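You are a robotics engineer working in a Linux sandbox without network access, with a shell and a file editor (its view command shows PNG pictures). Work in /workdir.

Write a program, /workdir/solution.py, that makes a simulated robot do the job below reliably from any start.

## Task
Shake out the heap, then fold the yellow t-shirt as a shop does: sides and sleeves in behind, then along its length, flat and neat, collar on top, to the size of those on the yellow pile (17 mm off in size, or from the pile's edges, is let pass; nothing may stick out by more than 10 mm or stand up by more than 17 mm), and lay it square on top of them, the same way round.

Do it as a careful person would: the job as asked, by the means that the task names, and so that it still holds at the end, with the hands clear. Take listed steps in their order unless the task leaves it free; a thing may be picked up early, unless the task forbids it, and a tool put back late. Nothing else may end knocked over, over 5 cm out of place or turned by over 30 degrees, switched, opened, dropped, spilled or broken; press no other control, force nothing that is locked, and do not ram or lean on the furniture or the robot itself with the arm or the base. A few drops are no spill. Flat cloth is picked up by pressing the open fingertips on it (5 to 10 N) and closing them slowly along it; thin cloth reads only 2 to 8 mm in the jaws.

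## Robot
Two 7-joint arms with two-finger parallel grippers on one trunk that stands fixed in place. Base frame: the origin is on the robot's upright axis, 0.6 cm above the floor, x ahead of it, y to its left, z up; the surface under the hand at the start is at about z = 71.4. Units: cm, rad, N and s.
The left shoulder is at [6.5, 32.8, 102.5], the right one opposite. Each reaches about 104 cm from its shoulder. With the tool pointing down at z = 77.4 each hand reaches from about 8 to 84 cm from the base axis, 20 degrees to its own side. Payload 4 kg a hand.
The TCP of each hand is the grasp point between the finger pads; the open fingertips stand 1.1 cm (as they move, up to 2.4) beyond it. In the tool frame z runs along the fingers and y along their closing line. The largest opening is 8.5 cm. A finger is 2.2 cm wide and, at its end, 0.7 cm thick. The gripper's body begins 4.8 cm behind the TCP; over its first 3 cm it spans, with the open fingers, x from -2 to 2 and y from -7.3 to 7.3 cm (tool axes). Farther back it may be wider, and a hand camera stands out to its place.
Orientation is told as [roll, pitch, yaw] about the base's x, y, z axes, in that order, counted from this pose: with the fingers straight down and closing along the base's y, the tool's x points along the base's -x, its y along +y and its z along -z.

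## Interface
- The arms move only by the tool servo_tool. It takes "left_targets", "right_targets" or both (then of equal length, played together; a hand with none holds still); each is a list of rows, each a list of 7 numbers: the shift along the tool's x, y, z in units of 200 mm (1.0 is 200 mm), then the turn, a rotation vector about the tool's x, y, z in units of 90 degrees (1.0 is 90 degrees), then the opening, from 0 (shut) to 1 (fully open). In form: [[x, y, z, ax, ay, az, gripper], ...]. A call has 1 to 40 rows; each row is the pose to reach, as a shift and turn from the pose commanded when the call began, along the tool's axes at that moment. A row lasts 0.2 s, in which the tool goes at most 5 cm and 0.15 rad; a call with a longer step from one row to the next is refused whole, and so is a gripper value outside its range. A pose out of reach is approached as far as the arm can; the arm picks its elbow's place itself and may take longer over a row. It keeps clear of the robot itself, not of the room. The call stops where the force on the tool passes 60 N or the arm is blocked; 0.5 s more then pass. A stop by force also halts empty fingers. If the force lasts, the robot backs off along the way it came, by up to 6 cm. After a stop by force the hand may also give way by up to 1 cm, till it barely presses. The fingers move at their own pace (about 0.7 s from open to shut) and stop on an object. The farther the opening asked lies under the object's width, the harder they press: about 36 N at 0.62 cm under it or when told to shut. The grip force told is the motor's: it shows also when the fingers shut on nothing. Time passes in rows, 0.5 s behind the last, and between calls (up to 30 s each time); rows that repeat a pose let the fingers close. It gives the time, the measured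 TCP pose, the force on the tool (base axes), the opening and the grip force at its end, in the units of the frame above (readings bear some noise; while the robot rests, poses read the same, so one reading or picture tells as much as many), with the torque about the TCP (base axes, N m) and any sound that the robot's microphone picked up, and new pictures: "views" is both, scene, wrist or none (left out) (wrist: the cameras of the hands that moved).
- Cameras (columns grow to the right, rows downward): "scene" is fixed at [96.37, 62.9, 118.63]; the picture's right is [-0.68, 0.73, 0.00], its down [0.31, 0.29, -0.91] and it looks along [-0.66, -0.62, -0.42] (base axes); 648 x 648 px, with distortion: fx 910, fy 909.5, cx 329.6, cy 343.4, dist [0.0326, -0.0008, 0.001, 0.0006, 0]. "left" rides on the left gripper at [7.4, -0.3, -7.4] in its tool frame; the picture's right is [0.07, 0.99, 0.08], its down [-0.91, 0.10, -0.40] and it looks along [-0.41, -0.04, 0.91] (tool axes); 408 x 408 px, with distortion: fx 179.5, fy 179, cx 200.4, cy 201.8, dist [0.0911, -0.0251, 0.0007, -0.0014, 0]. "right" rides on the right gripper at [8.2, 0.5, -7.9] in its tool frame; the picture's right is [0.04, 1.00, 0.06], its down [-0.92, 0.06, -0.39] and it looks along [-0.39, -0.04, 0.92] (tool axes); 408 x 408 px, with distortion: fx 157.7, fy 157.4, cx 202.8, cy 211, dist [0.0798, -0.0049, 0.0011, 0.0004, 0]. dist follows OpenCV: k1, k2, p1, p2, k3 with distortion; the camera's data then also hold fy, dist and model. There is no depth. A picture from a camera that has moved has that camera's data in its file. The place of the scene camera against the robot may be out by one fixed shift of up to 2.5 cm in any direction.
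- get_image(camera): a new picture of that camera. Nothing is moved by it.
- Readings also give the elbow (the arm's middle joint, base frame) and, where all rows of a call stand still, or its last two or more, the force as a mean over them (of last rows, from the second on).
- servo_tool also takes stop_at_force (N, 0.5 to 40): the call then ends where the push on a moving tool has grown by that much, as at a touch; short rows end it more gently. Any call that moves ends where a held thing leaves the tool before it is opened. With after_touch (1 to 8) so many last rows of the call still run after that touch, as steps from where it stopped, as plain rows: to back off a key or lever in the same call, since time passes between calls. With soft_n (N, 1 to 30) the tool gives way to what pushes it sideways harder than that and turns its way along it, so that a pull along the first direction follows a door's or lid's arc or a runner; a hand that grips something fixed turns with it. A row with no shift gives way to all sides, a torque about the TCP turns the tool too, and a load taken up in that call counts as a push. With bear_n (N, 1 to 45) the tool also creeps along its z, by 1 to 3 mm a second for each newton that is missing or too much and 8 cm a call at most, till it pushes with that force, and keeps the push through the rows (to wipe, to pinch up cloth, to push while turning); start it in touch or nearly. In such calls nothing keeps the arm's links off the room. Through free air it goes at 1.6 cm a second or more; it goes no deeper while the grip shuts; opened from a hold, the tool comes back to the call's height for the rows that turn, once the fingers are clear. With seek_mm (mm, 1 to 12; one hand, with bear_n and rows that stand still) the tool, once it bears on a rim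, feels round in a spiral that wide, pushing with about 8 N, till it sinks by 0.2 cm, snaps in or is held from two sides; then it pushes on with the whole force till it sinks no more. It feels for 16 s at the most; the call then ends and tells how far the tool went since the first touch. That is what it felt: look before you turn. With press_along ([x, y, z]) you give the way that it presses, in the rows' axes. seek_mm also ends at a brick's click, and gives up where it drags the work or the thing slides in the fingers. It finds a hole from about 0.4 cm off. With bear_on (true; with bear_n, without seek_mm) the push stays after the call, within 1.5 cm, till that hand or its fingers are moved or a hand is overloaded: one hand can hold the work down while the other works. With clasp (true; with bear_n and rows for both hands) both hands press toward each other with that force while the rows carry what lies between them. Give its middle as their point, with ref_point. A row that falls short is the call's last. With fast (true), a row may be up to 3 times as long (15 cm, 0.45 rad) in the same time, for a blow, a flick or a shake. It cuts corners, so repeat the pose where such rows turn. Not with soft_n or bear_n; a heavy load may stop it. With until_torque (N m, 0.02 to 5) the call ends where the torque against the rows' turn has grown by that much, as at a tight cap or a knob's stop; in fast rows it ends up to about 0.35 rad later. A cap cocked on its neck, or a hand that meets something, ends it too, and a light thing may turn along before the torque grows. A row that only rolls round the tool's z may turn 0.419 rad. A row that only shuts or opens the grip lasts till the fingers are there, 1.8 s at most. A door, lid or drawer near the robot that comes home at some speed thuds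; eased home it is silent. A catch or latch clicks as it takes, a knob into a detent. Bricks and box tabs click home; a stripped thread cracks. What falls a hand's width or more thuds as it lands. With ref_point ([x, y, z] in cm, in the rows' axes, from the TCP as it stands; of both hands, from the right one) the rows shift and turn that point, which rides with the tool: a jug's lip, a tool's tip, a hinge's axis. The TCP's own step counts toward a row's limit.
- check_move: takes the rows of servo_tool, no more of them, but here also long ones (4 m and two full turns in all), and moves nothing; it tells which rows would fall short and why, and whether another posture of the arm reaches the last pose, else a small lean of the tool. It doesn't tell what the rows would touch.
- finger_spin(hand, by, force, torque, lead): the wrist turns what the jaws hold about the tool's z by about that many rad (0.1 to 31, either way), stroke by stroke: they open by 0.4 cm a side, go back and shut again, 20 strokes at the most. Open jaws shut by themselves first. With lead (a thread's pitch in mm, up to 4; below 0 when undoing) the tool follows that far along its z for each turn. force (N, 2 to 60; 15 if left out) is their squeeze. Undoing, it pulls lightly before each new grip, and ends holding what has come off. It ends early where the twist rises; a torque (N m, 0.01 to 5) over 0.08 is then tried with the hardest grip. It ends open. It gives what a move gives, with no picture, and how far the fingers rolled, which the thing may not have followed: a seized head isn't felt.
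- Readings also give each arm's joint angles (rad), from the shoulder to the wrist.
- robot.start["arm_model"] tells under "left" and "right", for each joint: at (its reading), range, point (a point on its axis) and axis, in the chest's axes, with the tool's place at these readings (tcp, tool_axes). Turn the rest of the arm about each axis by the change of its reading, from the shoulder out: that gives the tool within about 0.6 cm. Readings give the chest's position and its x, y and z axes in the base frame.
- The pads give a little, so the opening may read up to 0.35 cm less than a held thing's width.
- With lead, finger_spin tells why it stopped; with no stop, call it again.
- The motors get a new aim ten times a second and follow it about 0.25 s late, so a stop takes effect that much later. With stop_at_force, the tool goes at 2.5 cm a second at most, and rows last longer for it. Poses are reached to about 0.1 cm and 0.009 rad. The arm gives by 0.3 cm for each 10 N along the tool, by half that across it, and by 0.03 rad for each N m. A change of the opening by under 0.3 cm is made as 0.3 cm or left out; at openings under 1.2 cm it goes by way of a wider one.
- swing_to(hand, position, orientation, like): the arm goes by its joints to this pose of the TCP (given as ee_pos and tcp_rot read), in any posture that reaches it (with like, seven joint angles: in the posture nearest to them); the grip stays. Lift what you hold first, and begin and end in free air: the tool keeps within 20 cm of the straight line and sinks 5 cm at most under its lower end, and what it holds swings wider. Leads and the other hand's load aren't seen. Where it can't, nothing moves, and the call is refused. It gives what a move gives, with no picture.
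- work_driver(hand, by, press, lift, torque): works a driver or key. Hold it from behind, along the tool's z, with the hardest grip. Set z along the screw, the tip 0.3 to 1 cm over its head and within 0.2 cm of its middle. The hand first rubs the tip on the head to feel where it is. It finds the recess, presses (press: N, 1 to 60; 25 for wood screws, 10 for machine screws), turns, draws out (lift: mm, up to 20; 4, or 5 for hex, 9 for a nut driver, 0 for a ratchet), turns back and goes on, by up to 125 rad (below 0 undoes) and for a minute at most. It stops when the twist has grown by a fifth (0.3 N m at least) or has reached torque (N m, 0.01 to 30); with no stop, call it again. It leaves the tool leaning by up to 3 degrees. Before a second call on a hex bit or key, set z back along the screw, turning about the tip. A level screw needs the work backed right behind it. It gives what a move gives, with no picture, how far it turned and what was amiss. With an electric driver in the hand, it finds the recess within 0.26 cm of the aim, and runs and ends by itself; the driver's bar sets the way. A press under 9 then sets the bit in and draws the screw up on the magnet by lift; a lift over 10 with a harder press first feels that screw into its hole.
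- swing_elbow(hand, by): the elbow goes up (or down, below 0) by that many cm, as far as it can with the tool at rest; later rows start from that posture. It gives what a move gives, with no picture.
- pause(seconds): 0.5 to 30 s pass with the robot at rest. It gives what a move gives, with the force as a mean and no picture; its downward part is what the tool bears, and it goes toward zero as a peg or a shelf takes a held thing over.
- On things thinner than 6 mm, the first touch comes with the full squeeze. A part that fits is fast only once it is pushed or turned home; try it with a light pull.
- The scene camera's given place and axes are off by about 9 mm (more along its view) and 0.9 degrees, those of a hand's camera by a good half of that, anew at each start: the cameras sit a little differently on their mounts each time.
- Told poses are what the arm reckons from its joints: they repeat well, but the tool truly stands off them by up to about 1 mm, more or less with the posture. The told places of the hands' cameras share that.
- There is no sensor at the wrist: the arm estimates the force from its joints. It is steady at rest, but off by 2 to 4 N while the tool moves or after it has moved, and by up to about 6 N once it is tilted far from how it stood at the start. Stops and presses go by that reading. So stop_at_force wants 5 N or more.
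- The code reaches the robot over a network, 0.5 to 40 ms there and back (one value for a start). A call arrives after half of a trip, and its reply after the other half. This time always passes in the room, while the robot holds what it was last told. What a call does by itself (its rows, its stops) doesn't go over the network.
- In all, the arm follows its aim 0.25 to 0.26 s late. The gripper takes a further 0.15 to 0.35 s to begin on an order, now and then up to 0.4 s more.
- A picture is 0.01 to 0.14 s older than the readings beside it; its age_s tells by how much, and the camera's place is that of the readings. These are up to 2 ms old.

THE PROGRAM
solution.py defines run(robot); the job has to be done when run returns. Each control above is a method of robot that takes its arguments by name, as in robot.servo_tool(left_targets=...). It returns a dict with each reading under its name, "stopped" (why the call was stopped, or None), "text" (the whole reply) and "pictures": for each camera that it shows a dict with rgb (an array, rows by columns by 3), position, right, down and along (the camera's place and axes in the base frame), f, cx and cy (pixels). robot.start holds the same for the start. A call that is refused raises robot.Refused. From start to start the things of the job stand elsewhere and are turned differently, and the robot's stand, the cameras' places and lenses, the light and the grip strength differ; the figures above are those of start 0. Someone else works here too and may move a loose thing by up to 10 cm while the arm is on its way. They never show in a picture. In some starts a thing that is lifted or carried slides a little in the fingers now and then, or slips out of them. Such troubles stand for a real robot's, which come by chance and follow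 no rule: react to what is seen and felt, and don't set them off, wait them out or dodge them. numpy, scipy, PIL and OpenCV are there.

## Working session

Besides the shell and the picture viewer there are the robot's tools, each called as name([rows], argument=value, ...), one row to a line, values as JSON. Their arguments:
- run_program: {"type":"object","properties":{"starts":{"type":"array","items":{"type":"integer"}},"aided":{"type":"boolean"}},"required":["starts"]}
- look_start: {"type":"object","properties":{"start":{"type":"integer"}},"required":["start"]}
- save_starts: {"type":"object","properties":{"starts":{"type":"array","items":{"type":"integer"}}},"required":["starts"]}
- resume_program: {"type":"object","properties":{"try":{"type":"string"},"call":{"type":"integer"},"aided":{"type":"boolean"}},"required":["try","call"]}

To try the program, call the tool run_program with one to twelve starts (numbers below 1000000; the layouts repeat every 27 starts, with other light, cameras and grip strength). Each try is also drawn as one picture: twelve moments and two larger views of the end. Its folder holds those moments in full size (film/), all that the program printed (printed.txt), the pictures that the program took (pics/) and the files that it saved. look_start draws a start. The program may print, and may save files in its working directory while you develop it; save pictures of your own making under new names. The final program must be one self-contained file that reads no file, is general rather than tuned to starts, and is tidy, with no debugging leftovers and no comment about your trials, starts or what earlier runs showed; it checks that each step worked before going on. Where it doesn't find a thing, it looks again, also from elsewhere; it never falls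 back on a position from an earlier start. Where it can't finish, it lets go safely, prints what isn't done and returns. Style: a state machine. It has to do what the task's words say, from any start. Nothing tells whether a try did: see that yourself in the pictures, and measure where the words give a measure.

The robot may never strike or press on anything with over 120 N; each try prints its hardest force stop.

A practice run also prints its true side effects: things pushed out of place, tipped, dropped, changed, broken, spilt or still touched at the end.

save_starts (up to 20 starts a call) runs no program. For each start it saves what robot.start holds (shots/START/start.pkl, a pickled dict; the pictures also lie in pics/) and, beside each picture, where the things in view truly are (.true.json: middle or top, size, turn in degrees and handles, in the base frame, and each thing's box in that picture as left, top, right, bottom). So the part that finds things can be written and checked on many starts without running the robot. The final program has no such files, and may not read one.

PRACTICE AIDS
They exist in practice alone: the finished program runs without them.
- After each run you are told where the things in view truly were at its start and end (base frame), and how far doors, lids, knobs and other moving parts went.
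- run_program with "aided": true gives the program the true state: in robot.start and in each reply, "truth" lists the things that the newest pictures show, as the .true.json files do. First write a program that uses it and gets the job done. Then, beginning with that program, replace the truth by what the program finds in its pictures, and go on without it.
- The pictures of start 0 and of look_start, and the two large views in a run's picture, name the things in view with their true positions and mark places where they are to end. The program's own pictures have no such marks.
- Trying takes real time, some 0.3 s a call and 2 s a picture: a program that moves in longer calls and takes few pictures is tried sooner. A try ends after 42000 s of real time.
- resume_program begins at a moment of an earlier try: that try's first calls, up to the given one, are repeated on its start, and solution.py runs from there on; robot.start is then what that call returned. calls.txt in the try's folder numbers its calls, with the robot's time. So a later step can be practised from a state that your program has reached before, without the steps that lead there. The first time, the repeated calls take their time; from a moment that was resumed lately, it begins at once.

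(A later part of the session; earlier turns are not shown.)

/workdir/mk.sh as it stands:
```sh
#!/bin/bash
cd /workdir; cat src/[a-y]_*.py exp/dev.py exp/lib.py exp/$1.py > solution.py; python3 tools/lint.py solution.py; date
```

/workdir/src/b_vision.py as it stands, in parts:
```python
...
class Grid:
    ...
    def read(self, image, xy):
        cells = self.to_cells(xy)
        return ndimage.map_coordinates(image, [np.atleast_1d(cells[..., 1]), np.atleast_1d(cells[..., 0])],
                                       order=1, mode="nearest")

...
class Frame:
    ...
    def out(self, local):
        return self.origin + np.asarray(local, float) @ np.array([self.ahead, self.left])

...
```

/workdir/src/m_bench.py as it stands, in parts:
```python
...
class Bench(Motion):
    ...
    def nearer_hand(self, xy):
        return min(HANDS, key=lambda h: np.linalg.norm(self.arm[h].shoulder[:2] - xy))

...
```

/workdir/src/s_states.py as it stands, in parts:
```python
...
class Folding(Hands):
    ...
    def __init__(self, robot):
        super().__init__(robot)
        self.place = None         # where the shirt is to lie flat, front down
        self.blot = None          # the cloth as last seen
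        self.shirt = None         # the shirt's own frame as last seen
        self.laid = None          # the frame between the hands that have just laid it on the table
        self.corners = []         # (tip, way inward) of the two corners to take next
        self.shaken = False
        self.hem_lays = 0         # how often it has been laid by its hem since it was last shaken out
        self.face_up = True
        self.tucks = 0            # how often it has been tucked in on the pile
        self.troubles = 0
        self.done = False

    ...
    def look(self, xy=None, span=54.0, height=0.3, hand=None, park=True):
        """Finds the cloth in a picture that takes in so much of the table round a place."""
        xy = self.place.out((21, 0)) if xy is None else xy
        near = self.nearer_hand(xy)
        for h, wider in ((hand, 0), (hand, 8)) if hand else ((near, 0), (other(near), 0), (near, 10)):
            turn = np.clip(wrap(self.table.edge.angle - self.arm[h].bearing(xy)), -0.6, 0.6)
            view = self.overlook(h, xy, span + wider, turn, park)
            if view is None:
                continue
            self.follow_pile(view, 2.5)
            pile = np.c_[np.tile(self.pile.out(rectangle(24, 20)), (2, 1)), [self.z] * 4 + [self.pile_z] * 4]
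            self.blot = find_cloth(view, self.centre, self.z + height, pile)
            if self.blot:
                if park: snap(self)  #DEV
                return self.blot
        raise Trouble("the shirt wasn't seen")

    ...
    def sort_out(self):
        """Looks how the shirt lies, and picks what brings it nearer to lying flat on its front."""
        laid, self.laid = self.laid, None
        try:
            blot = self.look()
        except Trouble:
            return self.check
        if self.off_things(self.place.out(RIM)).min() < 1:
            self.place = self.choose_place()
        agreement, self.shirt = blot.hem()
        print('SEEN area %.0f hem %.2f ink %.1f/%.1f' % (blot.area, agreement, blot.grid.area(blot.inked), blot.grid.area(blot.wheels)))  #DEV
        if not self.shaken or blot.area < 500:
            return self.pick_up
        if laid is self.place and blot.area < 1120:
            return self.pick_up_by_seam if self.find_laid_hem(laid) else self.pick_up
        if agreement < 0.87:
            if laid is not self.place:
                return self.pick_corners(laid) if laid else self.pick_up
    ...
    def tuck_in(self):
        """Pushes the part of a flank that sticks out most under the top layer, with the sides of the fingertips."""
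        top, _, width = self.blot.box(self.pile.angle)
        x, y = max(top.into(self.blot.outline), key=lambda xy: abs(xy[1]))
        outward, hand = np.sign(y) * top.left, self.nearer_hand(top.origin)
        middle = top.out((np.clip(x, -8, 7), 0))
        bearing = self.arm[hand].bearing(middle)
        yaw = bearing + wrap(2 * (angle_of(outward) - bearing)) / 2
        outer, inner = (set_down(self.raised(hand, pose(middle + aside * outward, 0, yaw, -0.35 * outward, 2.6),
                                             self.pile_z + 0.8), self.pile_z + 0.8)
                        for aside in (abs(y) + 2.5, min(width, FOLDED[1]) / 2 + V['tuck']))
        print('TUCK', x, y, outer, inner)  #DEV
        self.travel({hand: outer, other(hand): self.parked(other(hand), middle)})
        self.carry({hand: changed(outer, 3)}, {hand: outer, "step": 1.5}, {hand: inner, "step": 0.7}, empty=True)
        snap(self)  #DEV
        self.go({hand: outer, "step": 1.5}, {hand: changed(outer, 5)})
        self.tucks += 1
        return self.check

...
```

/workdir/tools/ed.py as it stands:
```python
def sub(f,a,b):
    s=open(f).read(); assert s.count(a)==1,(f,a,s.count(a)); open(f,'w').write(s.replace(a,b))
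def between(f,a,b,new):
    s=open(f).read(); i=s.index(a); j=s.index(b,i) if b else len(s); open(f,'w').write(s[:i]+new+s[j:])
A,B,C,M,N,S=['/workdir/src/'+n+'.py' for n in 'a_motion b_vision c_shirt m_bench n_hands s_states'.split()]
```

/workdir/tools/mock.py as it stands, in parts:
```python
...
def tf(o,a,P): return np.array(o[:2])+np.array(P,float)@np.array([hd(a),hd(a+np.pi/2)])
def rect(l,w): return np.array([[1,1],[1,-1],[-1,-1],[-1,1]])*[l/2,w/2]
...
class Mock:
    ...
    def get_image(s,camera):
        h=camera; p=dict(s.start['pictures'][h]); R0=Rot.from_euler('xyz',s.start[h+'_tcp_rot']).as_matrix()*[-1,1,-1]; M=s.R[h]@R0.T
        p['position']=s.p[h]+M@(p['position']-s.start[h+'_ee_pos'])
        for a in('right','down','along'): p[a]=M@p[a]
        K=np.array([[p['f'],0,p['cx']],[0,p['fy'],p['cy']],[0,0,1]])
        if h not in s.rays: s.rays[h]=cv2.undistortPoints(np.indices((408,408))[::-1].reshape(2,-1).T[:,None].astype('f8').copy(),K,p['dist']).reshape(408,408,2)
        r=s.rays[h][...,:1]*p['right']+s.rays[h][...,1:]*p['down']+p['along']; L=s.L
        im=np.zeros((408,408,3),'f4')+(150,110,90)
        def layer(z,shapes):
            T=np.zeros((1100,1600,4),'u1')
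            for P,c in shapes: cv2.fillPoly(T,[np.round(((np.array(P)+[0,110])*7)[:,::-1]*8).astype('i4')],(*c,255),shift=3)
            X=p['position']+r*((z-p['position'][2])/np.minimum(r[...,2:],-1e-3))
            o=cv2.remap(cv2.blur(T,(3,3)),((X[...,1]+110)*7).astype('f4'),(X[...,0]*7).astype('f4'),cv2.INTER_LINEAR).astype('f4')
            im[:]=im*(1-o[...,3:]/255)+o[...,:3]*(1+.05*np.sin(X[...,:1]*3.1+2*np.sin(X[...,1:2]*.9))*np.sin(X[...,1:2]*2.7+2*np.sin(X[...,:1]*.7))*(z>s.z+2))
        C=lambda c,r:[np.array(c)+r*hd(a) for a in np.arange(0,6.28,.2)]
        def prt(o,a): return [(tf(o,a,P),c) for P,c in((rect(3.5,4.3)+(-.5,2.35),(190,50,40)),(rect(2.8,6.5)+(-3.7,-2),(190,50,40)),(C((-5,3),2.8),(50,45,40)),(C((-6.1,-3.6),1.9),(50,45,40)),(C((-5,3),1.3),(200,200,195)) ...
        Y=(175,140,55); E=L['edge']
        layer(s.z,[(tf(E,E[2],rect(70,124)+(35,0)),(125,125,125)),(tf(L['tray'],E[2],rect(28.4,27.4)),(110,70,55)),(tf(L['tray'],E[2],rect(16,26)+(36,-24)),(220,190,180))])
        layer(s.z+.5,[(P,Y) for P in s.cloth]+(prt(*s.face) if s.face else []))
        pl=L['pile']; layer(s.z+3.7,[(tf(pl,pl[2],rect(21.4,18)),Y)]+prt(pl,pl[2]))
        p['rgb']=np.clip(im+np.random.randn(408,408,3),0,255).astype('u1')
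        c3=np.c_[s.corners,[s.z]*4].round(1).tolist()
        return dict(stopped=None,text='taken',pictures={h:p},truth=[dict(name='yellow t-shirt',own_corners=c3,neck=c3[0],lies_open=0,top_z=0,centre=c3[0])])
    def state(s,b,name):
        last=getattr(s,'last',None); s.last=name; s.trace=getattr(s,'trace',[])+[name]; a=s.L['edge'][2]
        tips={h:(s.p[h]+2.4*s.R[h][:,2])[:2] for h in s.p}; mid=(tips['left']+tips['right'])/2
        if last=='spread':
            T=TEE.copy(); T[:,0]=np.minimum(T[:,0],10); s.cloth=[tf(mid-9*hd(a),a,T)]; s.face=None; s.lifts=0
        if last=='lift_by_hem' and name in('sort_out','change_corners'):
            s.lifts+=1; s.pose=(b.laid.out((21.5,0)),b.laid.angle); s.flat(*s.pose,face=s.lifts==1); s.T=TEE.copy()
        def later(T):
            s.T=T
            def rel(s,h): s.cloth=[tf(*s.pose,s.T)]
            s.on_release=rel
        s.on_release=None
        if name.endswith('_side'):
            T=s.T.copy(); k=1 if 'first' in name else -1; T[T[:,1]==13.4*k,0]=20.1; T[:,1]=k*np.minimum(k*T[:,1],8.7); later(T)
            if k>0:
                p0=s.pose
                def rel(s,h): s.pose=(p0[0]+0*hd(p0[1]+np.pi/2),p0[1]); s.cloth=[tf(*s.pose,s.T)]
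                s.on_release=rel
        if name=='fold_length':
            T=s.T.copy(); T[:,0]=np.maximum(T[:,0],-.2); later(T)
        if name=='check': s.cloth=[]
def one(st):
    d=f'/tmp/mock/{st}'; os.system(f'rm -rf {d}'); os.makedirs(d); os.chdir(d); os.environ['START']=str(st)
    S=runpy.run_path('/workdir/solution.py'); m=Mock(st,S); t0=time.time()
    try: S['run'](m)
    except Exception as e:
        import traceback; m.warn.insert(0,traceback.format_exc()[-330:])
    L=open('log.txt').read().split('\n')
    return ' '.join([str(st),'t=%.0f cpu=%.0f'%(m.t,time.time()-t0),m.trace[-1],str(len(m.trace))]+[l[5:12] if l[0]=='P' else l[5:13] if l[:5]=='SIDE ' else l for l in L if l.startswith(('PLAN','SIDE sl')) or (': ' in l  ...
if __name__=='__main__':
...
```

```bash
cd /workdir && cat > /tmp/e.py <<'E'
exec(open('/workdir/tools/ed.py').read())
sub(S,"[self.z] * 4 + [self.pile_z] * 4]","[self.z] * 4 + [self.pile_z + 3] * 4]")
sub(S,'''        except Trouble:
            return self.check
''','''        except Trouble:
            blot = None
        if not blot or blot.area < 100:
            return self.check
''')
sub(S,'''        try:
            blot = self.look()
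        except Trouble:
            blot = None
''','''        blot = None
        with suppress(Trouble):
            blot = self.look()
''')
K='/workdir/tools/mock.py'
sub(K,"        p['rgb']=","""        if getattr(s,'checks',0): layer(s.z+6.3,[(tf(pl,pl[2],rect(22.4,18.2)),Y)]+[(tf(pl,pl[2],rect(3,3)+(7,9.3*k)),Y) for k in (1,-1)[s.checks-1:]]+prt(pl,pl[2]))
        p['rgb']=""")
sub(K,"if name=='check': s.cloth=[]","if name=='check': s.cloth=[]; s.checks=getattr(s,'checks',0)+1")
sub(K,"if l.startswith(('PLAN','SIDE sl'))","if l.startswith(('SIDE sl','DONE','TUCK'))")
sub(K,"[:250]","[:330]")
E
python3 /tmp/e.py; ./mk.sh f2; OMP_NUM_THREADS=1 python3 tools/mock.py $(seq 0 26) | sed -E 's/([0-9]\.[0-9]{2})[0-9]+/\1/g; s/ +/ /g' | cut -c1-260
```

```text
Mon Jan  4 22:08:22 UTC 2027
0 t=317 cpu=18 finish 22 TUCK 5.76 -10.94 [ 77.36 -43.07 76.39 1.56 0.1 0.34 2.6 ] [ 77.4 -39.17 76.3 1.56 0.05 0.35 2.6 ] TUCK 6.12 -10.62 [ 77.26 -43.07 76.39 1.52 0.12 0.34 2.6 ] [ 77.44 -39.47 76.3 1.52 0.07 0.35 2.6 ] DONE True
1 t=303 cpu=17 finish 22 TUCK 8.11 -11.05 [ 83.58 -26.57 76.33 1.75 0.19 0.36 2.6 ] [ 82.86 -22.63 76.35 1.75 0.18 0.38 2.6 ] TUCK 6.19 -10.66 [ 82.18 -26.78 76.25 1.71 0.15 0.36 2.6 ] [ 81.67 -23.16 76.26 1.71 0.15 0.37 2.6 ] DONE True
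2 t=311 cpu=16 finish 22 TUCK 8.14 -10.98 [83.52 -4.38 78.44 -1.18 0.54 -0. 2.6 ] [82.01 -0.75 78.26 -1.18 0.46 0.06 2.6 ] TUCK 7.42 -10.62 [83.11 -4.52 78.36 -1.21 0.51 0.02 2.6 ] [81.83 -1.14 78.27 -1.21 0.47 0.06 2.6 ] DONE True
3 t=300 cpu=17 finish 22 TUCK 7.88 -11.05 [ 73.95 -23.35 77.6 -1.02 -0.08 0.31 2.6 ] [ 71.87 -19.92 77.46 -1.02 -0.18 0.3 2.6 ] TUCK 8.31 -10.62 [ 73.47 -23.57 77.53 -1.07 -0.12 0.31 2.6 ] [ 71.74 -20.44 77.46 -1.07 -0.17 0.31 2.6 ] DONE True
4 t=295 cpu=16 finish 22 TUCK 7.01 -11.02 [ 74.95 -12.55 77.69 -0.96 -0.06 0.33 2.6 ] [72.67 -9.29 77.63 -0.96 -0.11 0.32 2.6 ] TUCK 6.71 -10.67 [ 74.28 -12.99 77.62 -1. -0.09 0.32 2.6 ] [72.3 -9.92 77.63 -1. -0.1 0.33 2.6 ] DONE True
5 t=307 cpu=16 finish 22 TUCK 6.54 11.08 [ 51.45 -32.82 77.38 -1.66 -0.03 -0.35 2.6 ] [ 51.09 -36.84 77.38 -1.66 -0.03 -0.35 2.6 ] TUCK 6.89 -10.65 [ 48.91 -59.79 77.38 -1.7 0.04 0.35 2.6 ] [ 49.37 -56.19 77.38 -1.7 0.04 0.35 2.6 ] DONE True
6 t=309 cpu=16 finish 22 TUCK 6.13 11.01 [75.43 -5.08 76.57 1.48 0.25 -0.24 2.6 ] [75.09 -9.02 76.47 1.48 0.16 -0.28 2.6 ] TUCK 7.61 -10.60 [ 73.49 -31.97 76.19 1.45 0.04 0.35 2.6 ] [ 73.93 -28.41 76.19 1.45 0.04 0.35 2.6 ] DONE True
7 t=304 cpu=16 finish 22 TUCK 8.45 11.04 [70.36 -4.49 77.39 1.69 0.13 -0.31 2.6 ] [70.84 -8.46 77.31 1.69 0.09 -0.33 2.6 ] TUCK 6.41 -10.67 [ 72.52 -31.49 77.23 1.65 -0.03 0.35 2.6 ] [ 72.21 -27.82 77.23 1.65 -0.03 0.35 2.6 ] DONE True
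8 t=298 cpu=15 finish 22 TUCK 5.97 -11.06 [ 68.04 -19.19 75.93 1.25 0.11 0.33 2.6 ] [ 69.3 -15.39 75.93 1.25 0.11 0.33 2.6 ] TUCK 6.60 -10.64 [ 68.15 -19.16 75.93 1.21 0.12 0.33 2.6 ] [ 69.41 -15.77 75.93 1.21 0.12 0.33 2.6 ] DONE True
9 t=295 cpu=16 finish 22 TUCK 8.05 -11.07 [ 61.45 -41.08 76.4 1.34 0.08 0.34 2.6 ] [ 62.39 -37.16 76.4 1.34 0.08 0.34 2.6 ] TUCK 7.63 -10.65 [ 60.97 -40.92 76.4 1.3 0.09 0.34 2.6 ] [ 61.95 -37.42 76.4 1.3 0.09 0.34 2.6 ] DONE True
10 t=306 cpu=15 finish 22 TUCK 7.13 -11.02 [ 76.74 -21.36 76.27 1.92 -0.02 0.35 2.6 ] [ 75.38 -17.62 76.19 1.92 -0.07 0.34 2.6 ] TUCK 6.20 -10.67 [ 75.57 -21.74 76.19 1.88 -0.06 0.34 2.6 ] [ 74.46 -18.29 76.1 1.88 -0.11 0.33 2.6 ] DONE True
11 t=306 cpu=16 finish 22 TUCK 6.57 11.09 [74.36 -8.01 77.46 1.51 0.17 -0.28 2.6 ] [ 74.11 -12.05 77.4 1.51 0.12 -0.31 2.6 ] TUCK 6.20 -10.68 [ 71.75 -35. 77.19 1.47 0.04 0.35 2.6 ] [ 72.12 -31.38 77.19 1.47 0.04 0.35 2.6 ] DONE True
12 t=316 cpu=14 finish 22 TUCK 6.30 11.04 [83.45 13.6 77.48 -1.9 0.18 -0.4 2.6 ] [82.16 9.82 77.5 -1.9 0.17 -0.42 2.6 ] TUCK 7.06 -10.66 [ 74.88 -12.08 77.67 -1.94 0.5 0.08 2.6 ] [76.19 -8.68 77.61 -1.94 0.47 0.12 2.6 ] DONE True
13 t=304 cpu=15 finish 22 TUCK 6.48 -11.06 [ 79. -14.42 77.29 -1.03 0.06 0.36 2.6 ] [ 76.94 -10.98 77.23 -1.03 0.01 0.36 2.6 ] TUCK 7.30 -10.73 [ 79.06 -14.42 77.31 -1.07 0.07 0.37 2.6 ] [ 77.28 -11.17 77.24 -1.07 0.02 0.37 2.6 ] DONE True
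14 t=307 cpu=14 finish 22 TUCK 7.25 11.05 [77.32 3.97 76.31 1.37 0.38 -0.11 2.6 ] [76.54 0.05 76.31 1.37 0.34 -0.15 2.6 ] TUCK 6.54 -10.67 [ 71.11 -22.36 75.89 1.34 0.08 0.34 2.6 ] [ 71.95 -18.8 75.89 1.34 0.08 0.34 2.6 ] DONE True
15 t=301 cpu=15 finish 22 TUCK 6.78 11.07 [78.57 18.99 77.28 -1.64 0.02 -0.36 2.6 ] [78.27 14.98 77.28 -1.64 0.02 -0.36 2.6 ] TUCK 7.44 -10.57 [76.26 -7.94 77.77 -1.68 0.43 0.12 2.6 ] [76.66 -4.38 77.74 -1.68 0.39 0.16 2.6 ] DONE True
16 t=295 cpu=18 finish 22 TUCK 7.99 11.10 [ 67.32 -15.88 77.34 1.38 -0.06 -0.34 2.6 ] [ 66.57 -19.86 77.34 1.38 -0.06 -0.34 2.6 ] TUCK 6.67 -10.64 [ 61.48 -42.36 77.34 1.35 0.08 0.34 2.6 ] [ 62.29 -38.82 77.34 1.35 0.08 0.34 2.6 ] DONE True
17 t=301 cpu=16 finish 22 TUCK 5.84 -11.01 [ 78.88 -25.11 77.79 1.8 0.07 0.36 2.6 ] [ 77.97 -21.25 77.71 1.8 0.02 0.36 2.6 ] TUCK 6.30 -10.67 [ 78.79 -25.13 77.71 1.76 0.03 0.35 2.6 ] [ 78.08 -21.53 77.71 1.76 0.03 0.36 2.6 ] DONE True
18 t=293 cpu=15 finish 22 TUCK 7.71 -11.02 [ 75.54 -10.46 77.59 2. -0.05 0.35 2.6 ] [73.88 -6.85 77.59 2. -0.05 0.35 2.6 ] TUCK 8.14 -10.60 [ 75.04 -10.64 77.59 1.96 -0.04 0.35 2.6 ] [73.67 -7.31 77.5 1.96 -0.09 0.34 2.6 ] DONE True
19 t=303 cpu=17 finish 22 TUCK 8.34 -11.06 [ 67.4 -33.18 77. 1.41 0.05 0.35 2.6 ] [ 68.02 -29.21 77. 1.41 0.05 0.35 2.6 ] TUCK 6.32 -10.69 [ 66.23 -32.97 77. 1.38 0.07 0.34 2.6 ] [ 66.95 -29.33 77. 1.38 0.07 0.34 2.6 ] DONE True
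20 t=310 cpu=16 finish 22 TUCK 7.94 11.06 [78.89 17.17 77.1 -1.71 0.05 -0.37 2.6 ] [78.34 13.2 77.11 -1.71 0.05 -0.37 2.6 ] TUCK 6.59 -10.63 [74.24 -9.5 77.53 -1.75 0.44 0.11 2.6 ] [74.88 -5.91 77.49 -1.75 0.41 0.15 2.6 ] DONE True
21 t=317 cpu=15 finish 22 TUCK 7.13 11.01 [83.56 14.74 76.91 -1.83 0.2 -0.41 2.6 ] [82.54 10.91 76.92 -1.83 0.2 -0.42 2.6 ] TUCK 7.16 -10.66 [ 76.16 -11.26 77.12 -1.87 0.52 0.07 2.6 ] [77.23 -7.77 77.07 -1.87 0.49 0.11 2.6 ] DONE True
22 t=292 cpu=17 finish 22 TUCK 6.18 -11.07 [ 65.36 -31.67 76.2 1.68 -0.04 0.35 2.6 ] [ 64.94 -27.67 76.2 1.68 -0.04 0.35 2.6 ] TUCK 6.60 -10.71 [ 65.26 -31.68 76.2 1.64 -0.02 0.35 2.6 ] [ 65.02 -27.97 76.2 1.64 -0.02 0.35 2.6 ] DONE True
23 t=296 cpu=17 finish 22 TUCK 6.42 -11.04 [ 59. -42.84 76.74 1.4 0.06 0.34 2.6 ] [ 59.68 -38.9 76.74 1.4 0.06 0.34 2.6 ] TUCK 6.81 -10.68 [ 58.91 -42.82 76.74 1.36 0.07 0.34 2.6 ] [ 59.67 -39.23 76.74 1.36 0.07 0.34 2.6 ] DONE True
24 t=295 cpu=17 finish 22 TUCK 7.00 -11.03 [ 73.2 -32.23 77.63 -1.21 -0.13 0.33 2.6 ] [ 71.78 -28.51 77.63 -1.21 -0.13 0.33 2.6 ] TUCK 7.42 -10.67 [ 72.72 -32.39 77.63 -1.24 -0.11 0.33 2.6 ] [ 71.55 -28.95 77.63 -1.24 -0.11 0.33 2.6 ] DONE True
25 t=303 cpu=16 finish 22 TUCK 6.26 11.01 [ 73.33 -20.55 76.55 1.24 -0.01 -0.31 2.6 ] [ 72.05 -24.3 76.5 1.24 -0.06 -0.32 2.6 ] TUCK 8.35 -10.62 [ 64.76 -46.15 76.43 1.2 0.13 0.33 2.6 ] [ 66.05 -42.81 76.43 1.2 0.13 0.33 2.6 ] DONE True
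26 t=310 cpu=17 finish 22 TUCK 7.25 -11.06 [ 80.54 -24.24 76.65 -0.95 0.1 0.32 2.6 ] [ 78.21 -20.96 76.61 -0.95 0.04 0.33 2.6 ] TUCK 6.23 -10.68 [ 79.47 -24.94 76.6 -0.99 0.06 0.32 2.6 ] [ 77.45 -21.85 76.56 -0.99 0.01 0.32 2.6 ] DONE True
```

```bash
cd /workdir && python3 - <<'E'
exec(open('/workdir/tools/ed.py').read())
sub(S,"self.nearer_hand(top.origin)","self.nearer_hand(top.out((x, y)))")
E
./mk.sh f2; OMP_NUM_THREADS=1 python3 tools/mock.py 2 12 21 14 | sed -E 's/([0-9]\.[0-9]{2})[0-9]+/\1/g; s/ +/ /g' | cut -c1-260; mkdir -p old/v22; cp src/*.py old/v22/
```

```text
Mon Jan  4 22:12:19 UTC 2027
2 t=316 cpu=17 finish 22 TUCK 8.12 -10.99 [83.54 -4.37 78.38 1.97 0.24 0.46 2.6 ] [82.03 -0.73 78.4 1.97 0.23 0.48 2.6 ] TUCK 8.49 -10.60 [83.1 -4.5 78.31 1.93 0.21 0.45 2.6 ] [81.83 -1.13 78.32 1.93 0.2 0.46 2.6 ] DONE True
12 t=317 cpu=16 finish 22 TUCK 7.30 -11.02 [ 75.34 -12.23 76.93 1.24 0.11 0.33 2.6 ] [76.63 -8.47 76.93 1.24 0.11 0.33 2.6 ] TUCK 7.06 -10.66 [ 74.88 -12.08 76.93 1.2 0.13 0.33 2.6 ] [76.19 -8.68 76.93 1.2 0.13 0.33 2.6 ] DONE True
21 t=315 cpu=16 finish 22 TUCK 7.13 11.02 [83.56 14.74 76.91 -1.83 0.2 -0.41 2.6 ] [82.54 10.9 76.92 -1.83 0.2 -0.42 2.6 ] TUCK 7.16 -10.66 [ 76.17 -11.25 76.34 1.27 0.1 0.33 2.6 ] [77.23 -7.77 76.34 1.27 0.1 0.33 2.6 ] DONE True
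14 t=308 cpu=17 finish 22 TUCK 7.29 11.02 [77.27 3.98 76.22 -1.76 0.07 -0.4 2.6 ] [76.5 0.08 76.22 -1.76 0.07 -0.41 2.6 ] TUCK 6.51 -10.67 [ 71.11 -22.36 75.9 1.34 0.08 0.34 2.6 ] [ 71.94 -18.81 75.9 1.34 0.08 0.34 2.6 ] DONE True
```

run_program(starts=[113,129,120,109,112,119,124,125,126,131,132,134], aided=true)

```text
start 113: the program ran to its end; ended at 797 s after 424 calls; force stops 0; side effects: none; picture: runs/025_start113/film.png
truly, at the start (base frame, cm): yellow t-shirt middle [70.7, -23.9, 75.7], its own corners (two of the hem, then the upper outer ends) [[65.6, -23.6, 72.7], [70.1, -21.0, 75.4], [71.0, -34.3, 72.7], [66.8, -17.8, 72.7]], the middle of its top edge [77.7, -30.6, 73.1], 18% lying open; folded yellow t-shirt middle [43.8, -45.8, 75.7], turned -95.0 degrees; folded yellow t-shirt middle [43.4, -45.6, 73.6], turned -98.0 degrees
truly, at the end (base frame, cm): yellow t-shirt middle [61.1, -15.8, 72.9], its own corners (two of the hem, then the upper outer ends) [[87.8, -14.2, 73.6], [75.2, -38.4, 72.8], [43.4, -20.7, 72.9], [54.6, 0.5, 73.9]], the middle of its top edge [44.8, -7.2, 71.7], 84% lying open; folded yellow t-shirt middle [43.8, -45.8, 75.7], turned -95.0 degrees; folded yellow t-shirt middle [43.4, -45.6, 73.6], turned -98.0 degrees

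start 129: the program ran to its end; ended at 812 s after 471 calls; force stops 0; side effects: none; picture: runs/025_start129/film.png
truly, at the start (base frame, cm): yellow t-shirt middle [64.5, 31.1, 74.9], its own corners (two of the hem, then the upper outer ends) [[67.8, 33.0, 71.8], [65.5, 38.1, 71.7], [59.3, 30.9, 71.7], [68.7, 23.2, 72.3]], the middle of its top edge [67.8, 23.2, 71.9], 18% lying open; welcome tray middle [47.6, 74.2, 72.8], turned -78.0 degrees; brandy flask middle [67.9, 69.3, 76.5], turned -106.0 degrees; brandy flask middle [67.4, 78.9, 76.5], turned -47.0 degrees; embroidered towel middle [84.6, 55.0, 74.1], its own corners [[78.6, 56.2, 71.7], [86.7, 45.1, 71.7], [94.1, 51.0, 71.7], [72.6, 65.3, 71.8]], 20% lying open; folded yellow t-shirt middle [73.3, 3.5, 74.7], turned -105.0 degrees
truly, at the end (base frame, cm): yellow t-shirt middle [72.3, 3.7, 77.3], its own corners (two of the hem, then the upper outer ends) [[83.3, 5.7, 76.4], [76.5, -4.0, 78.3], [76.7, 5.8, 78.7], [73.6, -1.5, 76.8]], the middle of its top edge [82.3, 0.9, 76.3], 27% lying open; welcome tray middle [47.6, 74.2, 72.8], turned -78.0 degrees

start 120: the program ran to its end; ended at 738 s after 422 calls; force stops 0; side effects: none; picture: runs/025_start120/film.png
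truly, at the start (base frame, cm): yellow t-shirt middle [58.4, 43.5, 74.6], its own corners (two of the hem, then the upper outer ends) [[54.9, 47.9, 72.3], [54.7, 51.7, 72.3], [63.3, 50.0, 75.4], [63.1, 47.1, 72.2]], the middle of its top edge [61.0, 40.0, 77.7], 22% lying open; welcome tray middle [47.6, 75.7, 73.3], turned -78.0 degrees; folded yellow t-shirt middle [73.0, 2.8, 75.2], turned -109.0 degrees
truly, at the end (base frame, cm): yellow t-shirt middle [72.0, 3.1, 77.5], its own corners (two of the hem, then the upper outer ends) [[79.9, 3.5, 77.9], [78.8, -5.4, 77.2], [76.9, 2.8, 78.6], [79.2, 1.4, 78.1]], the middle of its top edge [82.5, -2.5, 76.4], 29% lying open; welcome tray middle [47.6, 75.7, 73.3], turned -78.0 degrees

start 109: the program ran to its end; ended at 367 s after 210 calls; force stops 0; side effects: none; picture: runs/025_start109/film.png
truly, at the start (base frame, cm): yellow t-shirt middle [66.7, 26.9, 74.0], its own corners (two of the hem, then the upper outer ends) [[64.8, 34.6, 71.2], [66.6, 29.4, 71.2], [73.4, 21.3, 71.2], [57.4, 27.8, 71.2]], the middle of its top edge [70.4, 20.9, 72.8], 20% lying open; welcome tray middle [55.1, 69.6, 72.2], turned -84.0 degrees
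truly, at the end (base frame, cm): yellow t-shirt middle [72.9, -14.6, 76.5], its own corners (two of the hem, then the upper outer ends) [[82.4, -7.8, 75.7], [79.8, -16.3, 77.2], [77.4, -11.2, 78.3], [77.3, -14.3, 77.4]], the middle of its top edge [82.9, -11.8, 75.4], 27% lying open; welcome tray middle [55.1, 69.6, 72.2], turned -84.0 degrees

start 112: the program ran to its end; ended at 564 s after 293 calls; force stops 0; side effects: none; picture: runs/025_start112/film.png
truly, at the start (base frame, cm): yellow t-shirt middle [63.8, 26.1, 75.9], its own corners (two of the hem, then the upper outer ends) [[68.8, 27.6, 72.8], [67.6, 30.0, 72.8], [58.3, 21.4, 72.8], [73.1, 25.8, 72.8]], the middle of its top edge [65.1, 25.4, 72.9], 19% lying open; welcome tray middle [53.1, 69.0, 73.9], turned -84.0 degrees; brandy flask middle [74.1, 65.6, 77.6], turned -69.0 degrees; brandy flask middle [71.3, 74.0, 77.6], turned -84.0 degrees; folded yellow t-shirt middle [61.5, -5.5, 75.8], turned -55.0 degrees; folded yellow t-shirt middle [61.1, -5.7, 73.7], turned -58.0 degrees; brandy flask middle [79.5, 75.3, 77.6], turned -73.0 degrees; brandy flask middle [83.1, 68.9, 77.6], turned -105.0 degrees
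truly, at the end (base frame, cm): yellow t-shirt middle [62.7, 26.3, 73.5], its own corners (two of the hem, then the upper outer ends) [[67.1, 52.5, 75.2], [47.2, 34.7, 72.8], [69.0, 18.5, 72.8], [46.5, 29.0, 73.4]], the middle of its top edge [63.4, 9.9, 72.8], 55% lying open; welcome tray middle [53.1, 69.0, 73.9], turned -84.0 degrees

start 119: the program ran to its end; ended at 528 s after 309 calls; force stops 0; side effects: none; picture: runs/025_start119/film.png
truly, at the start (base frame, cm): yellow t-shirt middle [59.0, 11.2, 75.3], its own corners (two of the hem, then the upper outer ends) [[60.7, 22.2, 72.5], [59.0, 16.3, 72.5], [61.4, 3.6, 72.5], [49.3, 13.2, 72.5]], the middle of its top edge [61.9, 4.1, 74.1], 22% lying open; welcome tray middle [58.0, 54.5, 73.5], turned -86.0 degrees; folded yellow t-shirt middle [67.1, -21.1, 75.5], turned -94.0 degrees; folded yellow t-shirt middle [66.9, -21.0, 73.3], turned -96.0 degrees
truly, at the end (base frame, cm): yellow t-shirt middle [66.8, -20.8, 77.8], its own corners (two of the hem, then the upper outer ends) [[76.3, -18.4, 77.3], [76.7, -29.3, 77.4], [71.8, -21.4, 79.5], [71.1, -23.7, 78.3]], the middle of its top edge [77.7, -21.3, 77.4], 26% lying open; welcome tray middle [58.0, 54.5, 73.5], turned -86.0 degrees; folded yellow t-shirt middle [67.0, -21.1, 75.5], turned -94.0 degrees; folded yellow t-shirt middle [66.9, -21.0, 73.3], turned -96.0 degrees

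start 124: the program ran to its end; ended at 450 s after 252 calls; force stops 0; side effects: none; picture: runs/025_start124/film.png
truly, at the start (base frame, cm): yellow t-shirt middle [64.6, 18.1, 75.3], its own corners (two of the hem, then the upper outer ends) [[56.9, 12.7, 72.8], [64.5, 17.0, 75.7], [68.1, 6.9, 72.7], [60.5, 25.8, 72.7]], the middle of its top edge [73.9, 14.8, 73.2], 20% lying open; welcome tray middle [64.3, 59.0, 73.8], turned -87.0 degrees; brandy flask middle [84.5, 50.5, 77.5], turned -86.0 degrees; brandy flask middle [88.5, 55.9, 77.5], turned -67.0 degrees; folded yellow t-shirt middle [58.0, -27.9, 75.7], turned -101.0 degrees
truly, at the end (base frame, cm): yellow t-shirt middle [56.8, -27.9, 78.1], its own corners (two of the hem, then the upper outer ends) [[66.8, -25.0, 78.6], [64.7, -33.1, 77.9], [60.8, -24.7, 78.6], [58.7, -34.4, 77.8]], the middle of its top edge [67.8, -29.6, 77.1], 27% lying open; folded yellow t-shirt middle [57.9, -27.9, 75.7], turned -101.0 degrees; welcome tray middle [64.3, 59.0, 73.8], turned -87.0 degrees; folded yellow t-shirt middle [57.8, -28.1, 73.6], turned -104.0 degrees

start 125: the program ran to its end; ended at 533 s after 312 calls; force stops 0; side effects: none; picture: runs/025_start125/film.png
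truly, at the start (base frame, cm): yellow t-shirt middle [59.0, 24.7, 75.6], its own corners (two of the hem, then the upper outer ends) [[71.9, 26.4, 72.8], [57.6, 22.8, 72.8], [53.6, 25.2, 72.8], [58.5, 17.2, 72.8]], the middle of its top edge [52.9, 20.3, 72.9], 22% lying open; welcome tray middle [55.8, 68.7, 73.9], turned -91.0 degrees; brandy flask middle [75.5, 63.6, 77.6], turned -86.0 degrees; brandy flask middle [77.0, 75.4, 77.6], turned -54.0 degrees; brandy flask middle [83.1, 71.7, 77.6], turned -86.0 degrees; brandy flask middle [87.1, 64.6, 77.6], turned -70.0 degrees; brandy flask middle [76.6, 82.1, 77.6], turned -65.0 degrees
truly, at the end (base frame, cm): yellow t-shirt middle [66.6, 27.9, 73.3], its own corners (two of the hem, then the upper outer ends) [[76.6, 3.7, 72.8], [57.3, 16.8, 72.8], [71.8, 50.0, 73.3], [46.8, 20.9, 73.2]], the middle of its top edge [58.8, 44.0, 72.8], 59% lying open; welcome tray middle [55.8, 68.7, 73.9], turned -91.0 degrees

start 126: the program ran to its end; ended at 389 s after 222 calls; force stops 0; side effects: none; picture: runs/025_start126/film.png
truly, at the start (base frame, cm): yellow t-shirt middle [55.5, 39.9, 75.6], its own corners (two of the hem, then the upper outer ends) [[48.4, 39.8, 74.2], [51.5, 38.5, 72.8], [60.0, 29.1, 72.8], [49.0, 39.1, 72.8]], the middle of its top edge [59.1, 38.4, 73.1], 20% lying open; welcome tray middle [46.3, 72.6, 73.9], turned -77.0 degrees; brandy flask middle [65.1, 77.1, 77.6], turned -61.0 degrees; folded yellow t-shirt middle [63.6, -1.1, 75.8], turned -66.0 degrees; folded yellow t-shirt middle [63.3, -0.2, 73.7], turned -68.0 degrees; brandy flask middle [63.3, 82.9, 77.6], turned -125.0 degrees
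truly, at the end (base frame, cm): yellow t-shirt middle [63.0, -1.2, 78.0], its own corners (two of the hem, then the upper outer ends) [[69.1, 5.1, 77.5], [73.4, -2.8, 77.4], [69.4, 0.0, 78.1], [69.3, -3.5, 77.7]], the middle of its top edge [74.0, 2.4, 77.0], 28% lying open; welcome tray middle [46.3, 72.6, 73.9], turned -77.0 degrees

start 131: the program ran to its end; ended at 448 s after 237 calls; force stops 0; side effects: none; picture: runs/025_start131/film.png
truly, at the start (base frame, cm): yellow t-shirt middle [61.5, 16.7, 75.1], its own corners (two of the hem, then the upper outer ends) [[63.0, 23.8, 72.0], [63.0, 20.3, 72.0], [60.5, 15.1, 72.0], [51.9, 21.6, 72.0]], the middle of its top edge [64.2, 10.3, 72.0], 20% lying open; folded yellow t-shirt middle [55.0, -28.4, 75.0], turned -100.0 degrees; folded yellow t-shirt middle [54.9, -28.1, 72.9], turned -102.0 degrees; welcome tray middle [70.7, 53.9, 73.1], turned -104.0 degrees
truly, at the end (base frame, cm): yellow t-shirt middle [54.2, -28.6, 77.5], its own corners (two of the hem, then the upper outer ends) [[62.1, -26.4, 76.9], [60.4, -36.5, 76.8], [59.2, -34.5, 77.6], [60.5, -27.8, 77.4]], the middle of its top edge [65.7, -30.9, 76.2], 27% lying open; folded yellow t-shirt middle [55.0, -28.4, 75.0], turned -100.0 degrees; folded yellow t-shirt middle [54.9, -28.1, 72.9], turned -102.0 degrees; welcome tray middle [70.7, 53.9, 73.1], turned -104.0 degrees

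start 132: the program ran to its end; ended at 444 s after 254 calls; force stops 0; side effects: none; picture: runs/025_start132/film.png
truly, at the start (base frame, cm): yellow t-shirt middle [69.2, 16.9, 75.6], its own corners (two of the hem, then the upper outer ends) [[64.5, 11.4, 73.0], [68.7, 17.0, 76.0], [73.2, 6.1, 72.9], [63.0, 23.0, 72.9]], the middle of its top edge [75.6, 10.9, 73.2], 19% lying open; welcome tray middle [68.5, 54.9, 74.0], turned -99.0 degrees; brandy flask middle [85.9, 46.5, 77.7], turned -100.0 degrees; folded yellow t-shirt middle [61.9, -22.1, 75.9], turned -69.0 degrees
truly, at the end (base frame, cm): yellow t-shirt middle [60.9, -22.3, 78.3], its own corners (two of the hem, then the upper outer ends) [[68.3, -16.4, 78.0], [70.9, -23.3, 77.6], [64.0, -17.1, 79.1], [65.7, -26.1, 78.0]], the middle of its top edge [71.2, -17.7, 77.1], 27% lying open; folded yellow t-shirt middle [61.9, -22.1, 75.9], turned -69.0 degrees; folded yellow t-shirt middle [61.4, -22.1, 73.8], turned -71.0 degrees; welcome tray middle [68.5, 54.9, 74.0], turned -99.0 degrees

start 134: the program ran to its end; ended at 520 s after 304 calls; force stops 0; side effects: none; picture: runs/025_start134/film.png
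truly, at the start (base frame, cm): yellow t-shirt middle [58.5, 13.9, 74.9], its own corners (two of the hem, then the upper outer ends) [[50.0, 11.9, 71.7], [54.0, 11.1, 71.6], [65.8, 10.5, 71.8], [51.5, 15.7, 71.6]], the middle of its top edge [64.2, 15.6, 71.9], 17% lying open; folded yellow t-shirt middle [67.1, -17.2, 74.6], turned -55.0 degrees; folded yellow t-shirt middle [66.6, -17.4, 72.5], turned -58.0 degrees; welcome tray middle [57.6, 57.4, 72.7], turned -88.0 degrees; brandy flask middle [77.8, 48.4, 76.4], turned -42.0 degrees
truly, at the end (base frame, cm): yellow t-shirt middle [66.8, 19.6, 72.2], its own corners (two of the hem, then the upper outer ends) [[75.0, -7.0, 72.7], [55.7, 12.4, 71.7], [73.9, 41.9, 72.5], [47.4, 12.3, 72.0]], the middle of its top edge [59.6, 35.1, 71.7], 57% lying open; welcome tray middle [57.6, 57.4, 72.7], turned -88.0 degrees
```

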